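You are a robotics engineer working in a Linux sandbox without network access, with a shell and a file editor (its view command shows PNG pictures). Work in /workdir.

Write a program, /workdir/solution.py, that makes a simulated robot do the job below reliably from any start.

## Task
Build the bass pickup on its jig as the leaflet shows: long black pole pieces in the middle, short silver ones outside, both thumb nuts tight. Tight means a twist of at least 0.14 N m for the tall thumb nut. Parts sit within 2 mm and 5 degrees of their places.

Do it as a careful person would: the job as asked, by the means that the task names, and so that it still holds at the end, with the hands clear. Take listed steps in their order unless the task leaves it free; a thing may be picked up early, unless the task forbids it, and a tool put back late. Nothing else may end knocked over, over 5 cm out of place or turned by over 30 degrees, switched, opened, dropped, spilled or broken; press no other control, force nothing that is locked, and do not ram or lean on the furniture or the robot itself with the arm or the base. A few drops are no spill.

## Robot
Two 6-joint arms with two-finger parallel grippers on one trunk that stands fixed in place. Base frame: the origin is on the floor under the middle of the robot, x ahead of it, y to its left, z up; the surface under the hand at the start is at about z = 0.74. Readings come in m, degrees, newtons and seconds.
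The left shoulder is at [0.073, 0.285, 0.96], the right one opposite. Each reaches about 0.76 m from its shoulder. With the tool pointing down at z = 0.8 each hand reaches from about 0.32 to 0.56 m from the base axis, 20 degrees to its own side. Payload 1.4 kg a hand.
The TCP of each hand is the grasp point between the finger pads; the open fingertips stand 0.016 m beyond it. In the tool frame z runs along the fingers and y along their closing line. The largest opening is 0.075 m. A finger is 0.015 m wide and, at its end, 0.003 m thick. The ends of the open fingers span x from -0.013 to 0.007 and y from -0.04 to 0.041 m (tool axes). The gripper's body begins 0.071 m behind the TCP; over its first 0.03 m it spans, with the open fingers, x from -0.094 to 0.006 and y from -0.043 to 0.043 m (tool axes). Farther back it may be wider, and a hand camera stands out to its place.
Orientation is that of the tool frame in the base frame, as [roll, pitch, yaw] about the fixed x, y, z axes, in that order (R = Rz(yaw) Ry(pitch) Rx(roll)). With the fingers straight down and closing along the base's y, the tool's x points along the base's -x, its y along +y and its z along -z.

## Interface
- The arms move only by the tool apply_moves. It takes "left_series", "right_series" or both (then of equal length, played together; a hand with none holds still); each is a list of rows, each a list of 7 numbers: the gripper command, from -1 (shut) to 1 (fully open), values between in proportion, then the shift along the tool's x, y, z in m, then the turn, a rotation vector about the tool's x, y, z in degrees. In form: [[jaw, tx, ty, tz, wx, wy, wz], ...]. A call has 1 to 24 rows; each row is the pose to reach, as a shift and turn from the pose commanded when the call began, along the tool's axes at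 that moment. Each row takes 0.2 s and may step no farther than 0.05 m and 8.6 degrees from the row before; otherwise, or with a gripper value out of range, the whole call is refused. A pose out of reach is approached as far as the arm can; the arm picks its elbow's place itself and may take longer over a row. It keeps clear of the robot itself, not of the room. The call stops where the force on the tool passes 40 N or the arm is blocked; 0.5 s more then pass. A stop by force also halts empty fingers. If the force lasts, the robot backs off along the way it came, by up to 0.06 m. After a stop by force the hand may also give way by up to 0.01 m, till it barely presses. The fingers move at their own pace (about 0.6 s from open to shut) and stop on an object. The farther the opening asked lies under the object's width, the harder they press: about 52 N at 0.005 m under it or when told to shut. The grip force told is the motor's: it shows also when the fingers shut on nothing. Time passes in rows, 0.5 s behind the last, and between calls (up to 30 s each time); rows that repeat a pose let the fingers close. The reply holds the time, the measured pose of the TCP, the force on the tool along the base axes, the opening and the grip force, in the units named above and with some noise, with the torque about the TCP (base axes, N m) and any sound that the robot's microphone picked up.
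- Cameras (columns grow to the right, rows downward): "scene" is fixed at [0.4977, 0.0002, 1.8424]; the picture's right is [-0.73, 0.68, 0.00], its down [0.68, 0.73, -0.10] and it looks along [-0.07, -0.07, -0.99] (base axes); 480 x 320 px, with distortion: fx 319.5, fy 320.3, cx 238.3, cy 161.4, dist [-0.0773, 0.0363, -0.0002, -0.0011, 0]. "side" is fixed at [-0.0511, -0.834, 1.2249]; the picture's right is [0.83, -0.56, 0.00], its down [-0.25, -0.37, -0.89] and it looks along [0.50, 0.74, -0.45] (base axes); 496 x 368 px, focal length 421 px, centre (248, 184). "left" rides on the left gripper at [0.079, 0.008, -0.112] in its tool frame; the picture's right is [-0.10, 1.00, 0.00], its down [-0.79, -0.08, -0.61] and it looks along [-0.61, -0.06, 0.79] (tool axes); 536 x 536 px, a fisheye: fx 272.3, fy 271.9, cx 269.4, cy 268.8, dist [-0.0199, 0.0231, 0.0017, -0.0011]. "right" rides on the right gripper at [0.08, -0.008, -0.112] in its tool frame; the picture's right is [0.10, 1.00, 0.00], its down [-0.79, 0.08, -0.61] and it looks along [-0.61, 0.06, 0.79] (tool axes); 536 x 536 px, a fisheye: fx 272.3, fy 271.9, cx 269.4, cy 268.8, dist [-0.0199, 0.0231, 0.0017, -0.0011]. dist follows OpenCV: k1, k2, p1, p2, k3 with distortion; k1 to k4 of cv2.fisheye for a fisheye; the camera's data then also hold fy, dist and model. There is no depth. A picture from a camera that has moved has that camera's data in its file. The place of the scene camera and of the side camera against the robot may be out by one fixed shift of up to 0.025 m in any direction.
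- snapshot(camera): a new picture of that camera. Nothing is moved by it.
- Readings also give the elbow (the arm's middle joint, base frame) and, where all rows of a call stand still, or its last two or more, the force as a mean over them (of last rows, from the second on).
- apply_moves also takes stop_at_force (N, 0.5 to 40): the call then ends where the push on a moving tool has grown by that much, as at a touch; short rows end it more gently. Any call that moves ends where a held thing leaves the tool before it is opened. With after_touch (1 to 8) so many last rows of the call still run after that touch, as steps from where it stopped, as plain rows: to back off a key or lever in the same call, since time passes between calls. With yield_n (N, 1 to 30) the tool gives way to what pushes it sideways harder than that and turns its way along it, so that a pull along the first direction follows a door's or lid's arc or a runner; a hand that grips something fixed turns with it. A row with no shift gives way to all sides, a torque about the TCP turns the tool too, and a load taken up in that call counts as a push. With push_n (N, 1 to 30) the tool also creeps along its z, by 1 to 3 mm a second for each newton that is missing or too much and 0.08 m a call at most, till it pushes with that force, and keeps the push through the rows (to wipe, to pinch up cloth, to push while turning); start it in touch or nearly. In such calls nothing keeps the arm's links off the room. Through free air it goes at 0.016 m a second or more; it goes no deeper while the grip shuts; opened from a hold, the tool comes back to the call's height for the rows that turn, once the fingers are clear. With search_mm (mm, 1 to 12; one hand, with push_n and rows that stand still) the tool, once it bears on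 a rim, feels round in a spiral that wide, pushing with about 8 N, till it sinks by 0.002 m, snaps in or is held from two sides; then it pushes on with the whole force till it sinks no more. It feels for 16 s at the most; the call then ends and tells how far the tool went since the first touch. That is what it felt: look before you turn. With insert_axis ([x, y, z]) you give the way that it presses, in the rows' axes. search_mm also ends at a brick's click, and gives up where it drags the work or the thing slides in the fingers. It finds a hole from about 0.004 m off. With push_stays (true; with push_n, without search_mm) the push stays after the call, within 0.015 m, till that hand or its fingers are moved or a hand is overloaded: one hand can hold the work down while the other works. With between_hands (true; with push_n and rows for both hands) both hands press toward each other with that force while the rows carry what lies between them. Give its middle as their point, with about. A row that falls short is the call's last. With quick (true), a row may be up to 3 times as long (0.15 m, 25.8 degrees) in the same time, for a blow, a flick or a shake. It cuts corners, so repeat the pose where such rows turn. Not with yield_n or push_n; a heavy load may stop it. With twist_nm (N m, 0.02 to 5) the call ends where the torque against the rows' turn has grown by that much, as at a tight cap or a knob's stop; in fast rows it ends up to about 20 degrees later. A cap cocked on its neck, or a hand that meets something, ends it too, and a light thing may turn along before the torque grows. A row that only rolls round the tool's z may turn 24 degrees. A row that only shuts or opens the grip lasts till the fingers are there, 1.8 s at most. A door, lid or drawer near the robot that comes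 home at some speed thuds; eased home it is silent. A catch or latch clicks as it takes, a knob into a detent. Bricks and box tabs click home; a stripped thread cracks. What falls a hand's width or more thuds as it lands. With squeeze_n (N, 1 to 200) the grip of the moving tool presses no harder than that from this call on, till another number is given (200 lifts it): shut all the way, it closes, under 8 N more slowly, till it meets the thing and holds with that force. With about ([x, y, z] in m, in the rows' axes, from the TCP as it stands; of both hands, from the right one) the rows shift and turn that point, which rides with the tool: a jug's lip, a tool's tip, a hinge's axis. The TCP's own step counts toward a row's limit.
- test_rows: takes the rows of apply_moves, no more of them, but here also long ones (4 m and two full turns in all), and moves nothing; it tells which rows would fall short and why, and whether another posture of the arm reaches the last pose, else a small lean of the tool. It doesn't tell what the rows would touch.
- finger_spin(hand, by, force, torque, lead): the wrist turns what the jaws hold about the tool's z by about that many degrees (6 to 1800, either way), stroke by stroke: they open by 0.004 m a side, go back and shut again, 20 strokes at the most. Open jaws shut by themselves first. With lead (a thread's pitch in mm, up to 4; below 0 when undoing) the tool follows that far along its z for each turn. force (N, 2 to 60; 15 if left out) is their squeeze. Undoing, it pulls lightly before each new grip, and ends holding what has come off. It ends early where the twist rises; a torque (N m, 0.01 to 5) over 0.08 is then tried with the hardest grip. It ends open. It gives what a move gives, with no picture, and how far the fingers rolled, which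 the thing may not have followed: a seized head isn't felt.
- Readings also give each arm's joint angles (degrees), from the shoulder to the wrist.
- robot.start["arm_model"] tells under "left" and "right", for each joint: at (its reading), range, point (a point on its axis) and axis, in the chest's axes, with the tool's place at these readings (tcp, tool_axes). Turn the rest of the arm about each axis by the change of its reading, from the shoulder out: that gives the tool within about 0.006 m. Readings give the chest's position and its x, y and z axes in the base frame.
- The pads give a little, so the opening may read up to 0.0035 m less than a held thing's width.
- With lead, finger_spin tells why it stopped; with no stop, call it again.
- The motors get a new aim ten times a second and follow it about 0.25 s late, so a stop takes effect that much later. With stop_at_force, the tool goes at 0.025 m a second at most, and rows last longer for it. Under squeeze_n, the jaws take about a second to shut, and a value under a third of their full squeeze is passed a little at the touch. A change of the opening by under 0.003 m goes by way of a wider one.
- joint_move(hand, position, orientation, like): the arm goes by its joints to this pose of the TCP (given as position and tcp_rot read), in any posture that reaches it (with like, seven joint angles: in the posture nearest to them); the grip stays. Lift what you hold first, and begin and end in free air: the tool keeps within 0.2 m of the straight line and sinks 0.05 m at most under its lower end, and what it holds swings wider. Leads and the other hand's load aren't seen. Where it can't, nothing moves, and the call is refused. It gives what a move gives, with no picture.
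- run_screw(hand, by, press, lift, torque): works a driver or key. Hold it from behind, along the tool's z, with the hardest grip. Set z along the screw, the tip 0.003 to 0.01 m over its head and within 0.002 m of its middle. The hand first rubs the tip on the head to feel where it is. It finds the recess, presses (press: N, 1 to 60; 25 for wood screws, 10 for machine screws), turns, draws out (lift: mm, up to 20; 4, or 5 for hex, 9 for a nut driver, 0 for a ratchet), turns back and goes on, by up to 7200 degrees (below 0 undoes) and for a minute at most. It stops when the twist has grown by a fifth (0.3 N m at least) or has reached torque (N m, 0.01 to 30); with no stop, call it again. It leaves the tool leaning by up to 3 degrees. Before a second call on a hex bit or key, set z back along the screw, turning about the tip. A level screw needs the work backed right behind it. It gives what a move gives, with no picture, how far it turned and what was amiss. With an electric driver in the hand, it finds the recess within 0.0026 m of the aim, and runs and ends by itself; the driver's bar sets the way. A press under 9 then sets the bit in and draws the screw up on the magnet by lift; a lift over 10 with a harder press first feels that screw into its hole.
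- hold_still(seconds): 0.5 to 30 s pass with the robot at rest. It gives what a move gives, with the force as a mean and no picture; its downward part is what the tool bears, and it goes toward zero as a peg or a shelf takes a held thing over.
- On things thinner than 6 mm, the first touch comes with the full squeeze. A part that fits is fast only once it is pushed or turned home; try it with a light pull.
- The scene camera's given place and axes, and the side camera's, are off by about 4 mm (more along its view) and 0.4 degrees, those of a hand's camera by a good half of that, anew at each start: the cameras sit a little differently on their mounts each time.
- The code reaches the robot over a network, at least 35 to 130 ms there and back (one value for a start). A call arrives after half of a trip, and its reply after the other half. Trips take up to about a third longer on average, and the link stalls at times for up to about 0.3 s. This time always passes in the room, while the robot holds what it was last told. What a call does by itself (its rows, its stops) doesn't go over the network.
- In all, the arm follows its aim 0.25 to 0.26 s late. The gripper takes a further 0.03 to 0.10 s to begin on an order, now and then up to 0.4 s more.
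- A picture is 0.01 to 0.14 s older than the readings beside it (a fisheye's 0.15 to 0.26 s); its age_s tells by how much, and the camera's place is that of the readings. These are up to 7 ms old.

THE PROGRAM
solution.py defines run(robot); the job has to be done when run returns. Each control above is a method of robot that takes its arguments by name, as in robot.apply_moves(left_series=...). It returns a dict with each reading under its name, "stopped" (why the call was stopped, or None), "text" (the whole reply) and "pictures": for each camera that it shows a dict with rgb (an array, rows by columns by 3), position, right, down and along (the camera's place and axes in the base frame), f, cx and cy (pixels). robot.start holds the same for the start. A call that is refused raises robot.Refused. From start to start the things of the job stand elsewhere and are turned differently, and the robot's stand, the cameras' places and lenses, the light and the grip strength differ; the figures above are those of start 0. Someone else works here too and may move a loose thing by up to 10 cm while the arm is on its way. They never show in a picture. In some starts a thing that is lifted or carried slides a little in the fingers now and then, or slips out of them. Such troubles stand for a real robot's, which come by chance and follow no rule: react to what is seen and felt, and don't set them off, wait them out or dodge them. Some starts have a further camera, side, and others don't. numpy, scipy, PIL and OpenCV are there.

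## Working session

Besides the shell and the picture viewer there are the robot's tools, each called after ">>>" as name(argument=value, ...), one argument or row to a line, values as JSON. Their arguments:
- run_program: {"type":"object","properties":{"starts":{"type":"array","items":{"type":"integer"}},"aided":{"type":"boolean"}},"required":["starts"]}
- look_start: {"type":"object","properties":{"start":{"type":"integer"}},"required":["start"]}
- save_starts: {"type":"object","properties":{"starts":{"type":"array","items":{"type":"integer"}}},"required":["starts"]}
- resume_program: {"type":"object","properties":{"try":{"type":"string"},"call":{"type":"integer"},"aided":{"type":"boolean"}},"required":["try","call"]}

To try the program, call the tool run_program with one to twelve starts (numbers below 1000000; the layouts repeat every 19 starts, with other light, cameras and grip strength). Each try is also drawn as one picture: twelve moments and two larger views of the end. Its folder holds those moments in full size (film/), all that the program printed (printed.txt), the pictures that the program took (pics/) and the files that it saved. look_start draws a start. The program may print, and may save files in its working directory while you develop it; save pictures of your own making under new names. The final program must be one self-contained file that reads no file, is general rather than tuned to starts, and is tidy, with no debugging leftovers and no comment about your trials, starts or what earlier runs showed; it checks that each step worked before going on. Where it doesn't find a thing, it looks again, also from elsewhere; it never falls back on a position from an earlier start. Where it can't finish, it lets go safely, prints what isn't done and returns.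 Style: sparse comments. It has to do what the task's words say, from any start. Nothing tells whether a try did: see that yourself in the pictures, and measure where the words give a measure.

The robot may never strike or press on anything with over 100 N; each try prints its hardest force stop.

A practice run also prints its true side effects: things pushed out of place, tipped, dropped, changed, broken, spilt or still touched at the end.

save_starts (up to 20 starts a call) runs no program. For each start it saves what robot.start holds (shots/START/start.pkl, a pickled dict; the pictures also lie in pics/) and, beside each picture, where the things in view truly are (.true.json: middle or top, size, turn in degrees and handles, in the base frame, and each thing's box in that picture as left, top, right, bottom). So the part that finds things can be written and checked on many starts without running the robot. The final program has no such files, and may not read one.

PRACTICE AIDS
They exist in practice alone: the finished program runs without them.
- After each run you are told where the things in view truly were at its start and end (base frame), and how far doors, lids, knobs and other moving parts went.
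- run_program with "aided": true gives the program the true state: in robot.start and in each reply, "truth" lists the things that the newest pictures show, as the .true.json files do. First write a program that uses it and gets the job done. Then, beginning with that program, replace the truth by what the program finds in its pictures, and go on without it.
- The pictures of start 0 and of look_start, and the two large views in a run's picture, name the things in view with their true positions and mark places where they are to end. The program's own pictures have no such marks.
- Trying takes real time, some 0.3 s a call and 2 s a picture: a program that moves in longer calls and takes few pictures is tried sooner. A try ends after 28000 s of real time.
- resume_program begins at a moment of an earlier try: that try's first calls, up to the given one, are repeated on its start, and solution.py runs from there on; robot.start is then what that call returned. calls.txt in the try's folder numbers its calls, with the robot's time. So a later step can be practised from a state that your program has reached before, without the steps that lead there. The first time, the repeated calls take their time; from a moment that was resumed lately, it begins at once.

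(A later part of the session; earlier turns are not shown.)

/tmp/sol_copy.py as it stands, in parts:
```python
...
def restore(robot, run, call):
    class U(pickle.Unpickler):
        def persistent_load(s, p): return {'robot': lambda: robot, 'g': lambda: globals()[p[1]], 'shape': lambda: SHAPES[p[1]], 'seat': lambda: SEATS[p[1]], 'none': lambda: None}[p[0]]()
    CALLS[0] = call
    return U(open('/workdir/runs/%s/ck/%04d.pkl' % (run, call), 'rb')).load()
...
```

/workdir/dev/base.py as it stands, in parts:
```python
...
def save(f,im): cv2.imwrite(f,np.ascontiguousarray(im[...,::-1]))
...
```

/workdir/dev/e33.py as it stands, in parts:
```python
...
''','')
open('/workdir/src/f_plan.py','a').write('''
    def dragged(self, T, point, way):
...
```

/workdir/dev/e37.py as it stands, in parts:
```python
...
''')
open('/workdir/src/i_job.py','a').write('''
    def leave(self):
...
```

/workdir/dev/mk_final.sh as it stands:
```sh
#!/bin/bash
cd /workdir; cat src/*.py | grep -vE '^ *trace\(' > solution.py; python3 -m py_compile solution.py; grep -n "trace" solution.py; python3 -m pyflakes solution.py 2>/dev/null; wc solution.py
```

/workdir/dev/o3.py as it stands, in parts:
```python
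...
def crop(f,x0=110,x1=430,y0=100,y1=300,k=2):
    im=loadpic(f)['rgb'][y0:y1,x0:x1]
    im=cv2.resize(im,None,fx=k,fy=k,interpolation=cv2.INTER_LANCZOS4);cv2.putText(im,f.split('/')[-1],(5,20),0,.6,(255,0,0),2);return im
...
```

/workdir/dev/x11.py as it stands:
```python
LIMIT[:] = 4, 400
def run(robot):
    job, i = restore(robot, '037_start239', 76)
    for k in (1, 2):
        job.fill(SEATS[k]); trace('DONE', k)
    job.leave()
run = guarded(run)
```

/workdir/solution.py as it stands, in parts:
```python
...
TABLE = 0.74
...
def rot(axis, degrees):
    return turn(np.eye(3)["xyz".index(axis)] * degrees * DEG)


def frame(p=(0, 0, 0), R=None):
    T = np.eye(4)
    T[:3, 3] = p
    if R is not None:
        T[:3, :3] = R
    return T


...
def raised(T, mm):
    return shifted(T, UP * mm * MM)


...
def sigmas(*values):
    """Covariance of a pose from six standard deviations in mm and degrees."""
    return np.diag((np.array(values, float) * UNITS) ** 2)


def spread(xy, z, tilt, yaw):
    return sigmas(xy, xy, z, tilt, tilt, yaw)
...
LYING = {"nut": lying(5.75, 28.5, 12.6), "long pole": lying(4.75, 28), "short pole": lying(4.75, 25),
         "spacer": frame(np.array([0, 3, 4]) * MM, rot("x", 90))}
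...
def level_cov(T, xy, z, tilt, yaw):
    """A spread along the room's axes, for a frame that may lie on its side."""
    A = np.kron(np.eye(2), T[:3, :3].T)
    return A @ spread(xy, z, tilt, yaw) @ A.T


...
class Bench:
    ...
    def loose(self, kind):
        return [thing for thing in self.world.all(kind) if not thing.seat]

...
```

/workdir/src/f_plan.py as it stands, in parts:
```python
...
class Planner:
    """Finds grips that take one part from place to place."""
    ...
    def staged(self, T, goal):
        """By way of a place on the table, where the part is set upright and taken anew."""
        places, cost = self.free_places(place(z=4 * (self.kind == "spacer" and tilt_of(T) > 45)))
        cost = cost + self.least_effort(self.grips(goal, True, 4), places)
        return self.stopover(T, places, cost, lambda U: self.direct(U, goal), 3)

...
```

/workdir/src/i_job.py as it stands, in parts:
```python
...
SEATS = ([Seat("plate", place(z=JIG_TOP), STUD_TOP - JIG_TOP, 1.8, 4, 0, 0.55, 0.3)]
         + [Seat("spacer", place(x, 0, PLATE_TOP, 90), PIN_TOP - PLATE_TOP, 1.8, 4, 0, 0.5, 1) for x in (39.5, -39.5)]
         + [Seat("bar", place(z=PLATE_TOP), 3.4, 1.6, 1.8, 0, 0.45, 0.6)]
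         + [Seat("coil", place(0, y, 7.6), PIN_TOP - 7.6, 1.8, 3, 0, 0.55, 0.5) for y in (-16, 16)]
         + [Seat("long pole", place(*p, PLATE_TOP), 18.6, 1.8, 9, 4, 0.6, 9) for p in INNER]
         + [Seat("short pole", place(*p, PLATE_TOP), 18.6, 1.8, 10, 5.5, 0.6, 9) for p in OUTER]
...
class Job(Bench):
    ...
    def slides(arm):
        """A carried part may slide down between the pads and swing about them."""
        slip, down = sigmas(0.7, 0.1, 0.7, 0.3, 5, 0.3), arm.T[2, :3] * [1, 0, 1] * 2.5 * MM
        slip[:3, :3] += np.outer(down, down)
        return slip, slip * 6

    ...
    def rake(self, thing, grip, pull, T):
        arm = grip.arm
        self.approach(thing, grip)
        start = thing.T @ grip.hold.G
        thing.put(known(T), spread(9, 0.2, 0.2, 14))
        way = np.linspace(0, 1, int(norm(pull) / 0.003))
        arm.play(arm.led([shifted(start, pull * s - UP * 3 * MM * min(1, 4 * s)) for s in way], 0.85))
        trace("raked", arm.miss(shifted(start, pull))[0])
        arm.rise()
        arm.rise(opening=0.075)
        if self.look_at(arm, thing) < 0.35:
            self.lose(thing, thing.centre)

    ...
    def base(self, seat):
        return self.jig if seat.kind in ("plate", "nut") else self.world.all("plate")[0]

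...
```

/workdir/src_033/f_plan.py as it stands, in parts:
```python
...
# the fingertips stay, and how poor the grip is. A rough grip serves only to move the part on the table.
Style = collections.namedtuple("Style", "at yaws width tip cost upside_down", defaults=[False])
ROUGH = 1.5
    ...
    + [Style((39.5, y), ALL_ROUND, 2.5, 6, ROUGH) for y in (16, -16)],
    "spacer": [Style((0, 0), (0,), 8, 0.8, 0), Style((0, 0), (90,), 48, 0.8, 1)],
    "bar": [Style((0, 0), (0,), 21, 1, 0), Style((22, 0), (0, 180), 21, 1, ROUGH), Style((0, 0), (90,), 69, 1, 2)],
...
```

```bash
cd /workdir; cp src_033/*.py src/; python3 - <<'E'
p='src/f_plan.py'; s=open(p).read()
s=s.replace('''Style = collections.namedtuple("Style", "at yaws width tip cost upside_down", defaults=[False])''',
'''# Swing is how many degrees of turn about the pads are looked for; a spacer held by its ends is too thin to show any.
Style = collections.namedtuple("Style", "at yaws width tip cost upside_down swing", defaults=[False, 5])''')
s=s.replace('Style((0, 0), (90,), 48, 0.8, 1)]','Style((0, 0), (90,), 48, 0.8, 1, swing=0.3)]')
open(p,'w').write(s)
p='src/i_job.py'; s=open(p).read()
s=s.replace("sigmas(0.7, 0.1, 0.7, 0.3, 5, 0.3)","sigmas(0.7, 0.1, 0.7, 0.3, arm.hold.style.swing, 0.3)")
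open(p,'w').write(s)
E
diff -r src src_033; awk '$1>=112 && $1<=215' runs/038_start239/dbg.txt | cut -c1-150; grep -n "LYING = " -B6 -A4 src/*.py; grep -n '"spacer"' src/b_shape.py; grep -n "def observe" -A36 src/d_world.py; cd dev; ./mk.sh x11.py; cd ..; cat > /tmp/t.py <<'E'
import sys; G={'__name__':'sol'}; exec(open('/workdir/solution.py').read(),G); globals().update({k:v for k,v in G.items() if not k.startswith('__')})
job,i=restore(None,'037_start239',207)
sp=job.loose('spacer')[0]; seat=SEATS[2]; goal=job.base(seat).T@seat.T
P=Planner(job.world,job.arms,sp)
for x,y,yaw,dz in [(.46,.23,150,0),(.471,.218,158,0),(.471,.218,158,-2.2),(.46,.23,150,-2.2),(.504,.178,1,0)]:
    T=raised(frame((x,y,TABLE),rot('z',yaw))@LYING['spacer'],dz); r=P.staged(T,goal); print(x,y,yaw,dz,(T[2,3]-TABLE)*1e3,r and (r[0],r[1],r[2][:2,3]))
E
timeout 60 python3 /tmp/t.py
```

```text
diff -r src/f_plan.py src_033/f_plan.py
13,14c13
< # Swing is how many degrees of turn about the pads are looked for; a spacer held by its ends is too thin to show any.
< Style = collections.namedtuple("Style", "at yaws width tip cost upside_down swing", defaults=[False, 5])
---
> Style = collections.namedtuple("Style", "at yaws width tip cost upside_down", defaults=[False])
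19c18
<     "spacer": [Style((0, 0), (0,), 8, 0.8, 0), Style((0, 0), (90,), 48, 0.8, 1, swing=0.3)],
---
>     "spacer": [Style((0, 0), (0,), 8, 0.8, 0), Style((0, 0), (90,), 48, 0.8, 1)],
diff -r src/i_job.py src_033/i_job.py
231c231
<         slip, down = sigmas(0.7, 0.1, 0.7, 0.3, arm.hold.style.swing, 0.3), arm.T[2, :3] * [1, 0, 1] * 2.5 * MM
---
>         slip, down = sigmas(0.7, 0.1, 0.7, 0.3, 5, 0.3), arm.T[2, :3] * [1, 0, 1] * 2.5 * MM
 112    see 110 l tray:0.61(0.9,0.1) spacer:0.59(0.1,0.1)
 114    see 112 l tray:0.59(0.4,0.1) spacer:0.48(0.3,0.0)
 114    see 114 l tray:0.59(1.6,0.2) spacer:0.54(0.4,0.0)
 114 grasp [ 0.74 -1.68  0.03  0.38  0.48 -0.27]
 115 width 47.2
 117    see 117 l spacer*:0.50(7.8,18.6)
 117 MISHAP the spacer has swung in the fingers
 126    see 121 l jig:0.73(1.0,0.1) spacer**:0.82(11.2,3.6)
 126    see 126 l spacer:0.84(2.9,1.2)
 126 way spacer(504,178,4.0,1,90.0) <left w48@0 p90 y0 o62 c0.1> <left w48@0 p90 y0 o62 c0.0> (array([0.46, 0.23]), np.float64(150.0))
 131    see 129 l spacer:0.64(1.1,0.1)
 133    see 131 l spacer:0.62(0.6,0.1)
 135    see 133 l spacer:0.62(0.4,0.1)
 135    see 135 l spacer:0.56(1.9,0.2)
 135 grasp [ 2.14 -0.07  0.11  0.08  0.02 -0.03]
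 136 width 46.7
 142    see 138 l spacer:0.61(0.2,0.2)
 147    see 142 l spacer:0.49(0.2,0.6)
 148    see 147 l spacer:0.67(1.0,0.4)
 148 rake spacer(464,234,4.0,150,90.0) left 0.21 [ 20.   -11.36   0.  ] [481.79 224.76] 151.65
 153    see 151 l spacer:0.79(0.5,0.3)
 156    see 153 l spacer:0.76(0.7,0.1)
 156    see 156 l spacer:0.00(0.0,0.0)
 156 MISHAP the spacer is not where it was
 157 search_at [0.46 0.23 0.74] spacer
 161   found spacer(460,229,4.0,150,90.1) 0.67 0.25712717 0.34256703
 161 rake spacer(460,229,4.0,150,90.1) left 0.24 [ 19.98 -11.39   0.  ] [477.55 219.04] 149.05
 166    see 164 l spacer:0.61(1.1,0.2)
 169    see 166 l spacer:0.57(1.4,0.1)
 172    see 169 l spacer:0.58(0.8,0.1)
 172    see 172 l spacer:0.60(0.8,0.1)
 172 grasp [-1.71  0.38 -0.83  0.01  0.45 -0.07]
 173 raked [ 1.19 -1.08  3.76 -0.31 -0.56  0.1 ]
 177    see 176 l spacer*:0.63(7.2,8.6)
 177 way spacer(471,218,1.8,158,90.1) <left w48@0 p-90 y0 o62 c0.0> <left w48@0 p-90 y0 o62 c0.0> (array([0.46, 0.23]), np.float64(150.0))
 182    see 180 l spacer:0.64(2.4,0.8)
 185    see 182 l spacer:0.62(1.2,0.1)
 187    see 185 l spacer:0.64(1.9,0.2)
 187    see 187 l spacer:0.60(1.7,0.2)
 187 grasp [ 1.68 -0.52 -0.27 -0.13  0.05 -0.23]
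 188 width 46.9
 193    see 190 l spacer:0.51(0.5,0.8)
 198    see 193 l spacer:0.50(0.3,0.4)
 199    see 198 l spacer:0.66(1.9,0.2)
 199 rake spacer(458,227,4.0,150,90.0) left 0.23 [ 19.94 -11.46   0.  ] [474.57 216.41] 148.85
 204    see 202 l spacer:0.59(0.9,0.3)
 207    see 204 l spacer:0.55(0.6,0.1)
 210    see 207 l spacer:0.59(1.5,0.2)
 210    see 210 l spacer:0.56(0.4,0.1)
 210 grasp [ 1.03 -1.02  0.01 -0.06 -0.36 -0.11]
 211 raked [-0.32 -0.01  3.36  0.27 -0.01 -0.01]
 215    see 214 l spacer*:0.63(6.7,10.0)
 215 way spacer(469,215,1.5,159,90.2) <left w48@0 p-90 y0 o62 c0.0> <left w48@0 p-90 y0 o62 c0.0> (array([0.46, 0.23]), np.float64(150.0))
src/c_view.py-228-def lying(radius, length, slope=0.0):
src/c_view.py-229-    """A round part on its side; the radius is that of its lower end."""
src/c_view.py-230-    T = frame(UP * radius * MM * np.cos(slope * DEG), rot("y", 90 - slope))
src/c_view.py-231-    return shifted(T, [-length * MM / 2, 0, 0])
src/c_view.py-232-
src/c_view.py-233-
src/c_view.py:234:LYING = {"nut": lying(5.75, 28.5, 12.6), "long pole": lying(4.75, 28), "short pole": lying(4.75, 25),
src/c_view.py-235-         "spacer": frame(np.array([0, 3, 4]) * MM, rot("x", 90))}
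src/c_view.py-236-
src/c_view.py-237-
src/c_view.py-238-def flipped(kind):
200:    "spacer": Shape([Slab(48, 8, 0, 0, 5.9, holes=bores(mirrored(16, 0), 3.3))], 1.0),
126:    def observe(self, view, thing, *slacks, least=0.35, gain=0.06, most=np.inf, guess=None):
127-        """Corrects the estimate by the thing's edges, by so many mm at most. Gives the quality of the match.
128-
129-        The slacks say how the thing may have moved."""
130-        seen, before, best = self.match(view, thing, 0.0, most, guess)
131-        taken = None
132-        for slack in slacks:
133-            if best.quality < 0.72:
134-                wider = self.match(view, thing, slack, most)
135-                shown = min(1.0, (len(wider[2].outline.p) + 1) / (len(best.outline.p) + 1))
136-                if wider[2].quality * shown > max(best.quality + gain, least):
137-                    (seen, before, best), taken = wider, slack
138-        if best.quality < least:
139-            return best.quality
140-        if taken is not None:
141-            thing.loosen(taken)
142-        if (np.abs(untwist(inv(seen.T) @ best.pose)) > np.array([3, 3, 3, 1.5, 1.5, 1.5]) * UNITS).any():
143-            self.learn(seen, before, best.pose, before)
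144-            seen = view.camera().inv() @ thing.pose
145-            before = self.cov(seen) + picture_error(thing, seen.T)
146-            pose, after, _ = best.outline.refine(best.pose, seen.T, before, (0.7, 0.5, 0.4))
147-            best = best._replace(pose=pose, cov=after)
148-        self.learn(seen, before, best.pose, best.cov)
149-        return best.quality
150-
151-
152-class Frame:
153-    """An estimated frame: in the room, in a hand or on another thing."""
154-
155-    def __init__(self, world, T, cov):
156-        self.world, self.local, self.parent = world, T, None
157-        self.at = world.allot(self, cov)
158-
159-    def correct(self, change):
160-        self.local = self.local @ twist(change)
161-
162-    @property
0.46 0.23 150 0 4.0000000000000036 (np.float64(8.889075583467982), Way(cost=np.float64(7.619158149489648), take=<left w48@0 p55 y180 o62 c3.2>, put=<left w48@0 p55 y180 o62 c3.5>), array([0.36, 0.05]))
0.471 0.218 158 0 4.0000000000000036 (np.float64(7.903554115206516), Way(cost=np.float64(6.633636681228182), take=<left w48@0 p55 y180 o62 c2.2>, put=<left w48@0 p55 y180 o62 c3.5>), array([0.36, 0.05]))
0.471 0.218 158 -2.2 1.8000000000000238 None
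0.46 0.23 150 -2.2 1.8000000000000238 None
0.504 0.178 1 0 4.0000000000000036 None
```

>>> resume_program(
  try="037_start239",
  call=76,
)

```text
start 239: the program ran to its end; ended at 206 s after 65 calls; force stops 0; side effects: none; picture: runs/039_start239/film.png
truly, at the start (base frame, m): pickup base plate middle [0.533, 0.456, 0.749], turned 113.0 degrees; ferrite bar middle [0.65, -0.083, 0.743], turned -89.0 degrees; maple spacer middle [0.594, 0.245, 0.757], turned 3.0 degrees; pickup coil middle [0.398, 0.168, 0.746], turned 78.0 degrees; maple spacer middle [0.597, 0.18, 0.757], turned 3.0 degrees; pickup coil middle [0.572, 0.065, 0.746], turned -113.0 degrees; short pole piece middle [0.364, -0.11, 0.757], turned -95.0 degrees; long pole piece middle [0.361, -0.139, 0.759], turned -95.0 degrees; long pole piece middle [0.356, -0.199, 0.759], turned -95.0 degrees; short pole piece middle [0.358, -0.169, 0.757], turned -95.0 degrees; short pole piece middle [0.395, -0.142, 0.757], turned -95.0 degrees; long pole piece middle [0.419, 0.005, 0.754], turned -9.0 degrees; long pole piece middle [0.392, -0.172, 0.759], turned -95.0 degrees; short pole piece middle [0.39, -0.202, 0.757], turned -95.0 degrees; pickup shell middle [0.602, -0.234, 0.751], turned -75.0 degrees; tall thumb nut middle [0.42, -0.339, 0.754], turned 50.0 degrees
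truly, at the end (base frame, m): pickup base plate middle [0.499, 0.02, 0.769], turned 90.0 degrees; ferrite bar middle [0.65, -0.083, 0.743], turned -89.0 degrees; maple spacer middle [0.499, 0.06, 0.765], turned -90.0 degrees; pickup coil middle [0.398, 0.168, 0.746], turned 78.0 degrees; maple spacer middle [0.5, -0.019, 0.765], turned -90.0 degrees; pickup coil middle [0.572, 0.065, 0.746], turned -113.0 degrees; short pole piece middle [0.364, -0.11, 0.757], turned -95.0 degrees; long pole piece middle [0.361, -0.139, 0.759], turned -95.0 degrees; long pole piece middle [0.356, -0.199, 0.759], turned -95.0 degrees; short pole piece middle [0.358, -0.169, 0.757], turned -95.0 degrees; short pole piece middle [0.395, -0.142, 0.757], turned -95.0 degrees; long pole piece middle [0.419, 0.005, 0.754], turned -9.0 degrees; long pole piece middle [0.392, -0.172, 0.759], turned -95.0 degrees; short pole piece middle [0.39, -0.202, 0.757], turned -95.0 degrees; pickup shell middle [0.602, -0.234, 0.751], turned -75.0 degrees; tall thumb nut middle [0.42, -0.339, 0.754], turned 50.0 degrees
```

```bash
cd /workdir; d=$(ls -d runs/0[34]* | tail -1); echo $d; grep -hE "way|DONE|sits|MISHAP|tap|cpu|spacer|width" $d/dbg.txt | cut -c1-160; cp final_033.py solution.py
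```

```text
runs/039_start239
  77 way spacer(592,247,14.0,94,0.4) <left w48@0 p30 y180 o62 c0.6> <left w48@0 p30 y0 o62 c1.2> False
  82    see 80 l tray:0.62(1.2,0.2) spacer:0.79(0.6,0.2)
  85    see 82 l tray:0.58(0.9,0.1) spacer:0.68(0.4,0.1)
  88    see 85 l tray:0.57(1.8,0.2) spacer:0.60(0.2,0.1)
  88    see 88 l tray:0.57(0.8,0.0) spacer:0.41(0.2,0.1)
  89 width 47.0
  94    see 91 l spacer:0.44(0.9,1.2)
  96    see 94 l jig:0.59(0.9,0.1) plate:0.63(0.4,0.1) spacer:0.66(0.6,0.2)
  96    see 96 l jig:0.52(0.8,0.1) plate:0.60(0.2,0.1) spacer:0.63(0.7,0.1)
  98    see 98 l jig:0.53(0.2,0.1) plate:0.61(0.2,0.1) spacer:0.60(0.7,0.1)
 101    see 101 l jig:0.52(0.7,0.1) plate:0.64(0.2,0.1) spacer:0.66(0.6,0.0)
 101 tap [ 0.37  0.54 -4.54  0.73 -0.54 -0.44] True
 105    see 105 l jig:0.54(0.8,0.2) plate:0.62(0.1,0.1) spacer:0.80(0.4,0.1) spacer:0.82(0.5,0.9)
 105 sits spacer [0.8  0.82] [-0.23  0.06 -0.5 ] [-0.19  0.32 -0.28]
 105    see 105 l spacer:0.80(0.4,0.0)
 105 DONE 1
 106 way spacer(596,182,14.0,94,0.4) <left w48@0 p35 y180 o62 c0.8> <left w48@0 p35 y0 o62 c1.8> False
 111    see 109 l tray:0.64(0.7,0.2) spacer:0.75(0.3,0.2)
 113    see 111 l tray:0.60(0.9,0.1) spacer:0.60(0.2,0.0)
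 115    see 113 l tray:0.60(0.4,0.0) spacer:0.49(0.4,0.1)
 117    see 115 l tray:0.60(2.1,0.2) spacer:0.51(0.6,0.0)
 120    see 117 l tray:0.59(3.2,0.4) spacer:0.48(0.1,0.1)
 120    see 120 l tray:0.59(2.4,0.2) spacer:0.48(0.1,0.0)
 121 width 46.9
 126    see 123 l spacer:0.34(0.9,1.2)
 128    see 126 l jig:0.62(0.7,0.1) plate:0.62(0.3,0.1) spacer:0.56(0.3,0.8)
 128    see 128 l jig:0.59(0.5,0.0) plate:0.61(0.1,0.1) spacer:0.58(0.4,0.2)
 130    see 130 l jig:0.63(0.2,0.1) plate:0.63(0.1,0.1) spacer:0.60(0.5,0.1)
 132    see 132 l jig:0.63(0.6,0.1) plate:0.60(0.3,0.0) spacer:0.63(0.3,0.1)
 132 tap [ 0.25  0.83 -2.4   0.46 -0.86 -0.43] True
 136    see 136 l jig:0.62(0.8,0.0) plate:0.60(0.1,0.0) spacer:0.66(1.0,0.2) spacer:0.68(4.5,4.0)
 136 sits spacer [0.66 0.68] [-0.08 -1.68 -4.94] [ 0.05 -0.77 -3.89]
 136    see 136 l spacer:0.66(1.0,0.3)
 136 DONE 2
 141 cpu 3.89 real 121.21
```

```bash
cd /workdir; sed -i 's/thing.put(known(T), spread(9, 0.2, 0.2, 14))/thing.put(known(T), level_cov(T, 9, 0.2, 0.2, 14))/' src/i_job.py; cd dev; ./mk_final.sh; cd ..; diff solution.py final_033.py; awk 'length>120' solution.py | wc -l; grep -n "def level_cov" -A6 solution.py; python3 -c "
import solution as s, numpy as np
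T=s.frame((.5,.1,.74),s.rot('z',37)); print(np.abs(s.level_cov(T,9,.2,.2,14)-s.spread(9,.2,.2,14)).max())"; grep -c " rake " runs/032_*/dbg.txt; cp solution.py final_040.py; cp -r src src_040
```

```text
  2441  14917 117456 solution.py
1095,1096c1095
< # Swing is how many degrees of turn about the pads are looked for; a spacer held by its ends is too thin to show any.
< Style = collections.namedtuple("Style", "at yaws width tip cost upside_down swing", defaults=[False, 5])
---
> Style = collections.namedtuple("Style", "at yaws width tip cost upside_down", defaults=[False])
1101c1100
<     "spacer": [Style((0, 0), (0,), 8, 0.8, 0), Style((0, 0), (90,), 48, 0.8, 1, swing=0.3)],
---
>     "spacer": [Style((0, 0), (0,), 8, 0.8, 0), Style((0, 0), (90,), 48, 0.8, 1)],
2053c2052
<         slip, down = sigmas(0.7, 0.1, 0.7, 0.3, arm.hold.style.swing, 0.3), arm.T[2, :3] * [1, 0, 1] * 2.5 * MM
---
>         slip, down = sigmas(0.7, 0.1, 0.7, 0.3, 5, 0.3), arm.T[2, :3] * [1, 0, 1] * 2.5 * MM
2080c2079
<         thing.put(known(T), level_cov(T, 9, 0.2, 0.2, 14))
---
>         thing.put(known(T), spread(9, 0.2, 0.2, 14))
0
1415:def level_cov(T, xy, z, tilt, yaw):
1416-    """A spread along the room's axes, for a frame that may lie on its side."""
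1417-    A = np.kron(np.eye(2), T[:3, :3].T)
1418-    return A @ spread(xy, z, tilt, yaw) @ A.T
1419-
1420-
1421-def around(point, radius):
3.0303590180978088e-21
runs/032_start212/dbg.txt:3
runs/032_start213/dbg.txt:1
runs/032_start214/dbg.txt:0
runs/032_start215/dbg.txt:0
runs/032_start216/dbg.txt:0
runs/032_start217/dbg.txt:2
runs/032_start218/dbg.txt:0
runs/032_start219/dbg.txt:1
runs/032_start220/dbg.txt:1
runs/032_start221/dbg.txt:0
runs/032_start222/dbg.txt:0
runs/032_start224/dbg.txt:0
```

>>> run_program(
  starts=[245,250,258],
)

```text
start 245: the program ran to its end; ended at 1375 s after 1179 calls; force stops 0; side effects: none; picture: runs/040_start245/film.png
truly, at the start (base frame, m): pickup base plate middle [0.599, 0.046, 0.753], turned -93.0 degrees; ferrite bar middle [0.559, -0.11, 0.743], turned 56.0 degrees; maple spacer middle [0.437, 0.157, 0.757], turned 0.0 degrees; pickup coil middle [0.267, 0.072, 0.746], turned -172.0 degrees; maple spacer middle [0.437, 0.092, 0.757], turned 0.0 degrees; pickup coil middle [0.412, 0.238, 0.746], turned -8.0 degrees; short pole piece middle [0.344, -0.177, 0.757], turned -63.0 degrees; long pole piece middle [0.357, -0.204, 0.759], turned -63.0 degrees; long pole piece middle [0.385, -0.257, 0.759], turned -63.0 degrees; short pole piece middle [0.371, -0.231, 0.757], turned -63.0 degrees; short pole piece middle [0.388, -0.188, 0.757], turned -63.0 degrees; long pole piece middle [0.374, -0.162, 0.759], turned -63.0 degrees; long pole piece middle [0.401, -0.215, 0.759], turned -63.0 degrees; short pole piece middle [0.415, -0.242, 0.757], turned -63.0 degrees; pickup shell middle [0.565, -0.391, 0.751], turned -69.0 degrees; tall thumb nut middle [0.269, -0.404, 0.754], turned -151.0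 degrees
truly, at the end (base frame, m): pickup base plate middle [0.45, -0.08, 0.769], turned 90.0 degrees; ferrite bar middle [0.45, -0.079, 0.765], turned 90.0 degrees; maple spacer middle [0.45, -0.04, 0.765], turned 90.0 degrees; pickup coil middle [0.465, -0.08, 0.774], turned 90.0 degrees; maple spacer middle [0.433, -0.132, 0.765], turned 89.0 degrees; pickup coil middle [0.434, -0.08, 0.774], turned -90.0 degrees; short pole piece middle [0.434, -0.108, 0.774], turned 34.0 degrees; long pole piece middle [0.434, -0.089, 0.776], turned 58.0 degrees; long pole piece middle [0.466, -0.089, 0.776], turned -123.0 degrees; short pole piece middle [0.433, -0.051, 0.774], turned -103.0 degrees; long pole piece middle [0.434, -0.07, 0.776], turned -168.0 degrees; long pole piece middle [0.466, -0.07, 0.776], turned -149.0 degrees; short pole piece middle [0.466, -0.108, 0.774], turned 76.0 degrees; pickup shell middle [0.45, -0.08, 0.776], turned 90.0 degrees; tall thumb nut middle [0.269, -0.404, 0.754], turned -151.0 degrees; tall thumb nut middle [0.39, -0.442, 0.754], turned 158.0 degrees
trying again: the shell is not in its seat
trying again: the shell is not in its seat
trying again: the shell is not in its seat
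trying again: the shell is not in its seat
trying again: the shell is not in its seat
trying again: the shell is not in its seat
trying again: the shell is not in its seat
trying again: the shell is not in its seat
trying again: the shell is not in its seat
trying again: the shell is not in its seat
trying again: the shell is not in its seat
trying again: the shell is not in its seat
trying again: the shell is not in its seat
trying again: the shell is not in its seat
trying again: the shell is not in its seat
giving up: the shell could not be put in
not done: shell, nut, nut

start 250: the program ran to its end; ended at 1533 s after 1057 calls; force stops 0; side effects: none; picture: runs/040_start250/film.png
truly, at the start (base frame, m): pickup base plate middle [0.433, 0.447, 0.749], turned 55.0 degrees; ferrite bar middle [0.566, 0.537, 0.743], turned -127.0 degrees; maple spacer middle [0.537, 0.405, 0.757], turned -2.0 degrees; pickup coil middle [0.416, 0.12, 0.746], turned -8.0 degrees; maple spacer middle [0.535, 0.34, 0.757], turned -2.0 degrees; pickup coil middle [0.662, 0.195, 0.746], turned 62.0 degrees; short pole piece middle [0.425, -0.005, 0.757], turned -70.0 degrees; long pole piece middle [0.435, -0.033, 0.759], turned -70.0 degrees; long pole piece middle [0.456, -0.089, 0.759], turned -70.0 degrees; short pole piece middle [0.446, -0.061, 0.757], turned -70.0 degrees; short pole piece middle [0.467, -0.021, 0.757], turned -70.0 degrees; long pole piece middle [0.457, 0.007, 0.759], turned -70.0 degrees; long pole piece middle [0.477, -0.049, 0.759], turned -70.0 degrees; short pole piece middle [0.488, -0.078, 0.757], turned -70.0 degrees; pickup shell middle [0.641, 0.03, 0.751], turned 93.0 degrees; tall thumb nut middle [0.509, -0.225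, 0.754], turned -174.0 degrees
truly, at the end (base frame, m): pickup base plate middle [0.55, 0.119, 0.769], turned 90.0 degrees; ferrite bar middle [0.55, 0.119, 0.765], turned 90.0 degrees; maple spacer middle [0.55, 0.08, 0.765], turned -90.0 degrees; pickup coil middle [0.566, 0.119, 0.774], turned 90.0 degrees; maple spacer middle [0.55, 0.159, 0.765], turned -90.0 degrees; pickup coil middle [0.534, 0.119, 0.774], turned -90.0 degrees; short pole piece middle [0.566, 0.09, 0.774], turned -124.0 degrees; long pole piece middle [0.566, 0.109, 0.776], turned -32.0 degrees; long pole piece middle [0.534, 0.129, 0.776], turned -79.0 degrees; short pole piece middle [0.566, 0.147, 0.774], turned -59.0 degrees; short pole piece middle [0.534, 0.091, 0.774], turned -91.0 degrees; long pole piece middle [0.534, 0.11, 0.776], turned -46.0 degrees; long pole piece middle [0.566, 0.129, 0.776], turned -76.0 degrees; short pole piece middle [0.534, 0.147, 0.774], turned -59.0 degrees; pickup shell middle [0.55, 0.119, 0.773], turned 90.0 degrees; tall thumb nut middle [0.55, 0.06, 0.78], turned -128.0 degrees
trying again: the shell has moved
trying again: the shell has moved
the pickup is built and both nuts are tight

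start 258: the program ran to its end; ended at 1475 s after 959 calls; force stops 0; side effects: none; picture: runs/040_start258/film.png
truly, at the start (base frame, m): pickup base plate middle [0.533, 0.456, 0.749], turned 113.0 degrees; ferrite bar middle [0.65, -0.083, 0.743], turned -89.0 degrees; maple spacer middle [0.594, 0.245, 0.757], turned 3.0 degrees; pickup coil middle [0.398, 0.168, 0.746], turned 78.0 degrees; maple spacer middle [0.597, 0.18, 0.757], turned 3.0 degrees; pickup coil middle [0.572, 0.065, 0.746], turned -113.0 degrees; short pole piece middle [0.364, -0.11, 0.757], turned -95.0 degrees; long pole piece middle [0.361, -0.139, 0.759], turned -95.0 degrees; long pole piece middle [0.356, -0.199, 0.759], turned -95.0 degrees; short pole piece middle [0.358, -0.169, 0.757], turned -95.0 degrees; short pole piece middle [0.395, -0.142, 0.757], turned -95.0 degrees; long pole piece middle [0.419, 0.005, 0.754], turned -9.0 degrees; long pole piece middle [0.392, -0.172, 0.759], turned -95.0 degrees; short pole piece middle [0.39, -0.202, 0.757], turned -95.0 degrees; pickup shell middle [0.602, -0.234, 0.751], turned -75.0 degrees; tall thumb nut middle [0.42, -0.339, 0.754], turned 50.0 degrees
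truly, at the end (base frame, m): pickup base plate middle [0.5, 0.021, 0.769], turned 90.0 degrees; ferrite bar middle [0.5, 0.021, 0.765], turned -90.0 degrees; maple spacer middle [0.5, 0.06, 0.765], turned -90.0 degrees; pickup coil middle [0.516, 0.02, 0.774], turned 90.0 degrees; maple spacer middle [0.5, -0.019, 0.765], turned -90.0 degrees; pickup coil middle [0.484, 0.02, 0.774], turned -90.0 degrees; short pole piece middle [0.516, 0.048, 0.774], turned -91.0 degrees; long pole piece middle [0.516, 0.03, 0.776], turned -89.0 degrees; long pole piece middle [0.484, 0.011, 0.776], turned -81.0 degrees; short pole piece middle [0.484, -0.008, 0.774], turned 15.0 degrees; short pole piece middle [0.484, 0.049, 0.774], turned 30.0 degrees; long pole piece middle [0.516, 0.011, 0.776], turned 54.0 degrees; long pole piece middle [0.484, 0.03, 0.776], turned -150.0 degrees; short pole piece middle [0.516, -0.008, 0.774], turned -165.0 degrees; pickup shell middle [0.5, 0.021, 0.773], turned 90.0 degrees; tall thumb nut middle [0.5, 0.08, 0.78], turned 94.0 degrees
the pickup is built and both nuts are tight
```

```bash
cd /workdir; python3 -c "
import json,numpy as np,glob,os
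from PIL import Image, ImageDraw
N=lambda f:int(os.path.basename(f).split('_')[0])
fs=[f for f in sorted(glob.glob('runs/040_start245/pics/*_left.png')+glob.glob('runs/040_start245/pics/*_right.png'),key=N) if 85<N(f)][:30]
W=Image.new('RGB',(6*330,5*330))
for i,f in enumerate(fs):
    im=Image.open(f).crop((138,70,398,330)).resize((330,330),Image.LANCZOS)
    ImageDraw.Draw(im).text((4,4),os.path.basename(f),fill=(255,0,0))
    W.paste(im,(i%6*330,i//6*330))
W.save('/tmp/m245.png')
ds=sorted(glob.glob('runs/034_*'))+sorted(glob.glob('runs/040_*'))
W=Image.new('RGB',(5*400,3*400))
for i,d in enumerate(ds):
    f=sorted(glob.glob(d+'/pics/*_left.png')+glob.glob(d+'/pics/*_right.png'),key=N)[-1]
    im=Image.open(f).crop((68,10,468,410))
    ImageDraw.Draw(im).text((4,4),d[5:],fill=(255,0,0))
    W.paste(im,(i%5*400,i//5*400))
W.save('/tmp/ends.png')"
```

```text
(no output)
```

View /tmp/m245.png

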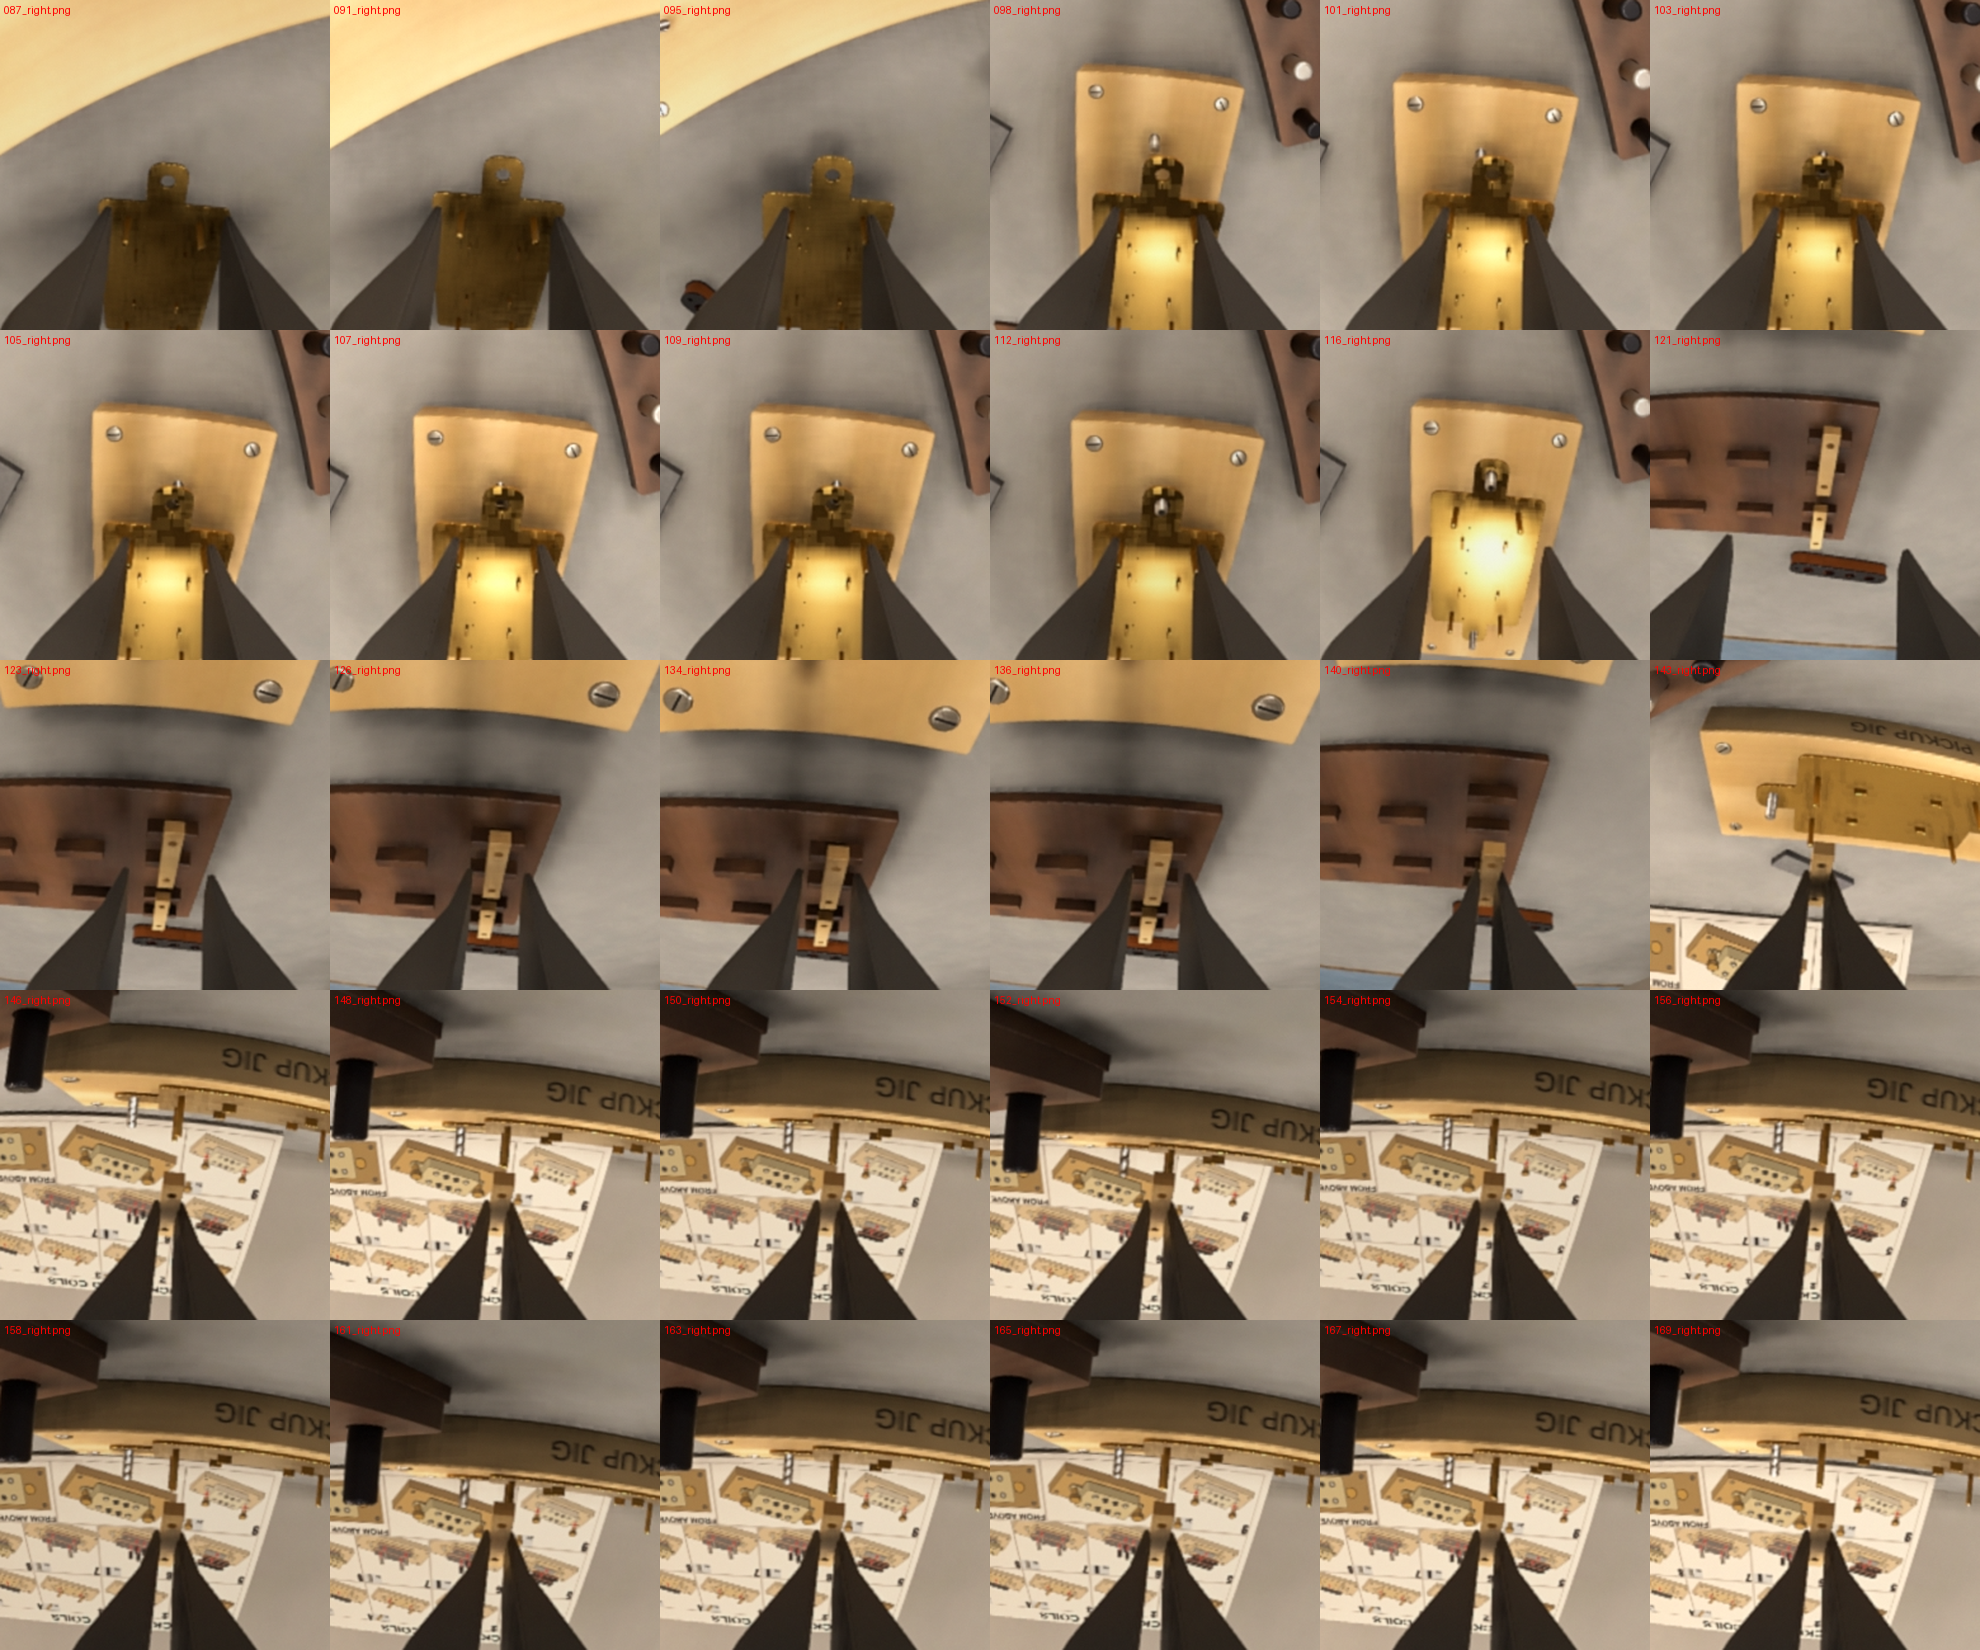

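View /tmp/ends.png

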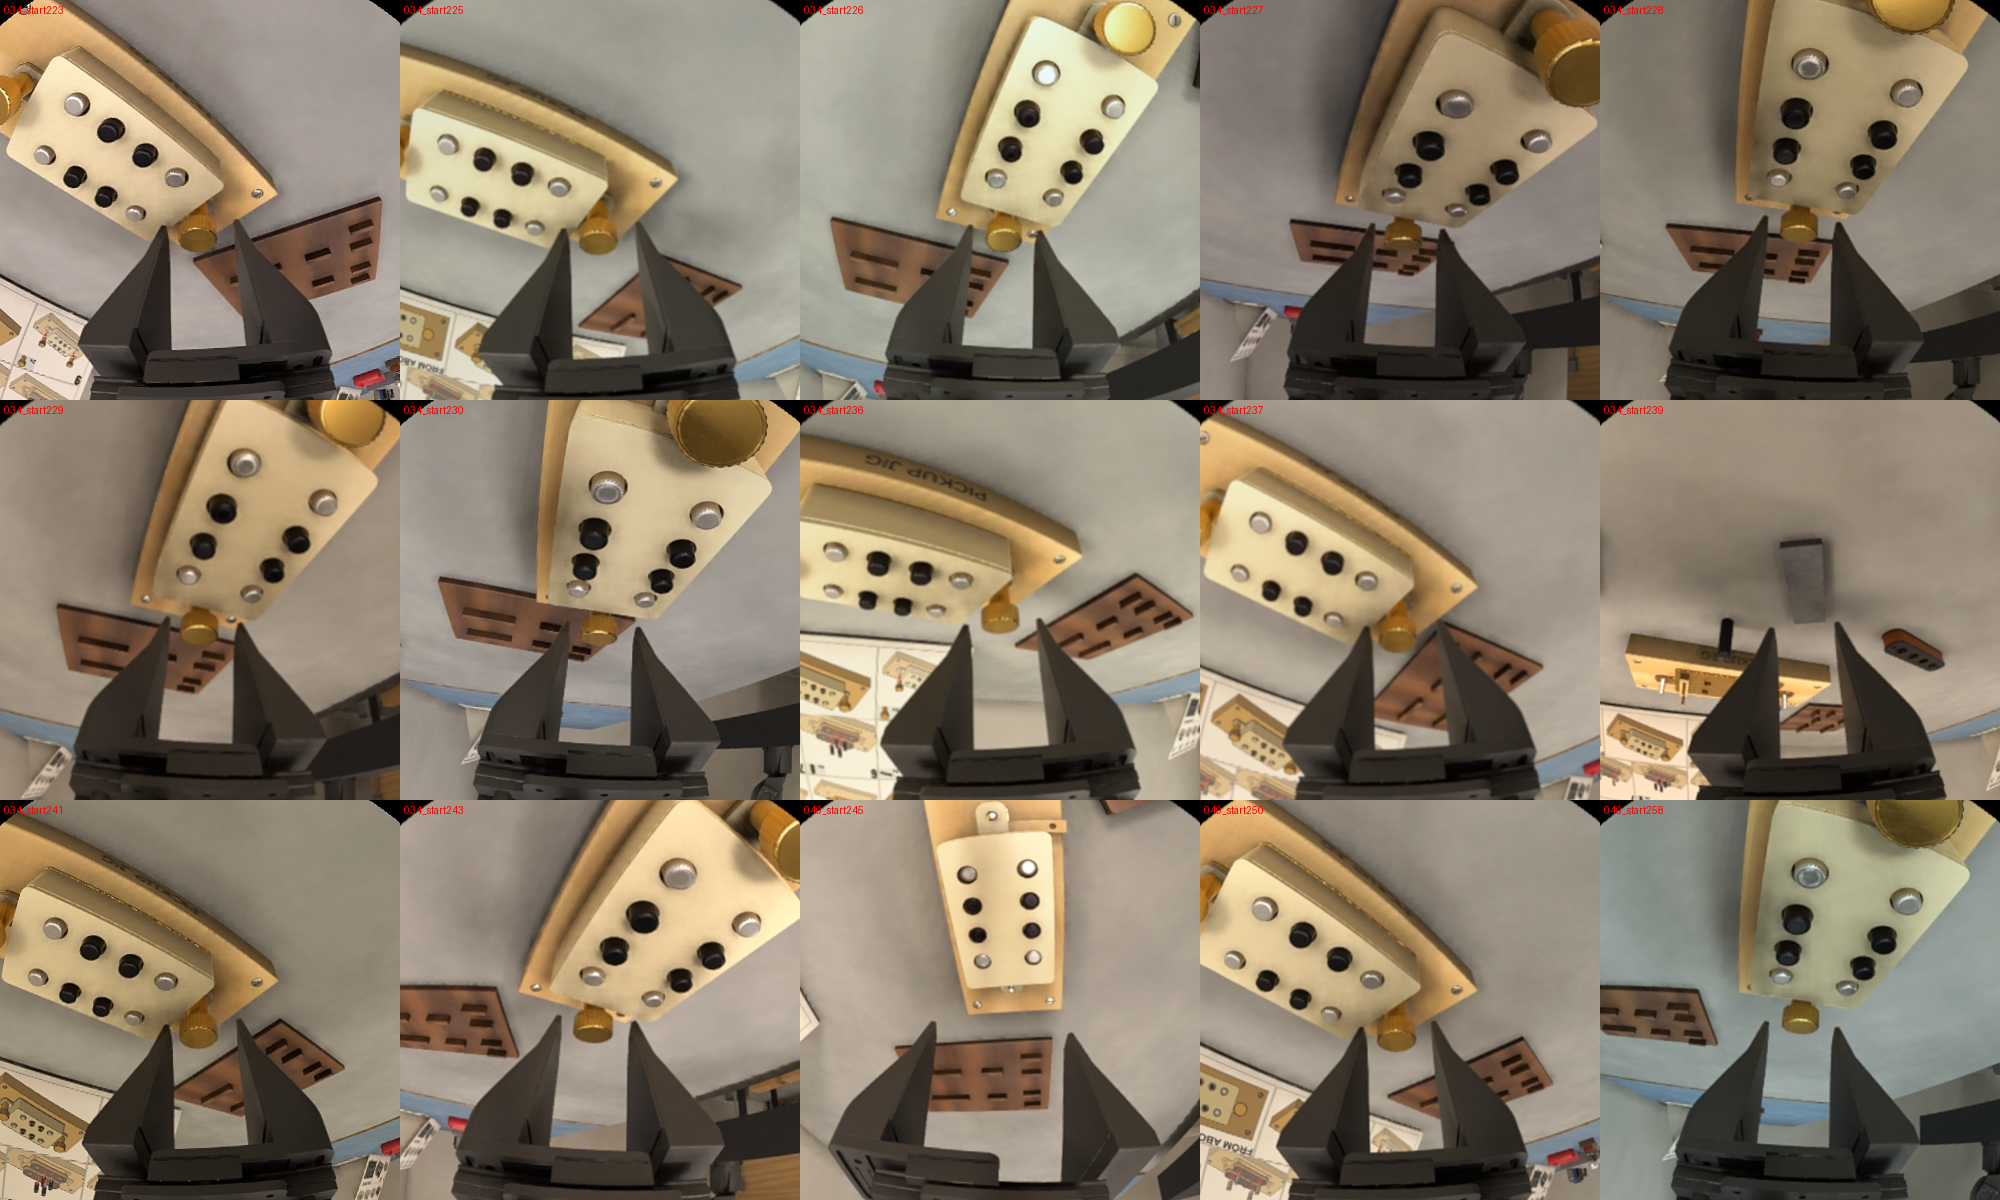

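```bash
cd /workdir; cmp solution.py runs/040_start258/solution.py && echo "same as last run"; grep -cE "trace\(|pickle|open\(" solution.py; for n in 229 230 236 237 239 241 243; do echo $n $(grep -c "left the" runs/034_start$n/printed.txt); done; for n in 245 250 258; do echo $n $(grep -c "left the" runs/040_start$n/printed.txt); done
```

```text
same as last run
0
229 0
230 0
236 3
237 0
239 2
241 0
243 0
245 0
250 0
258 0
```

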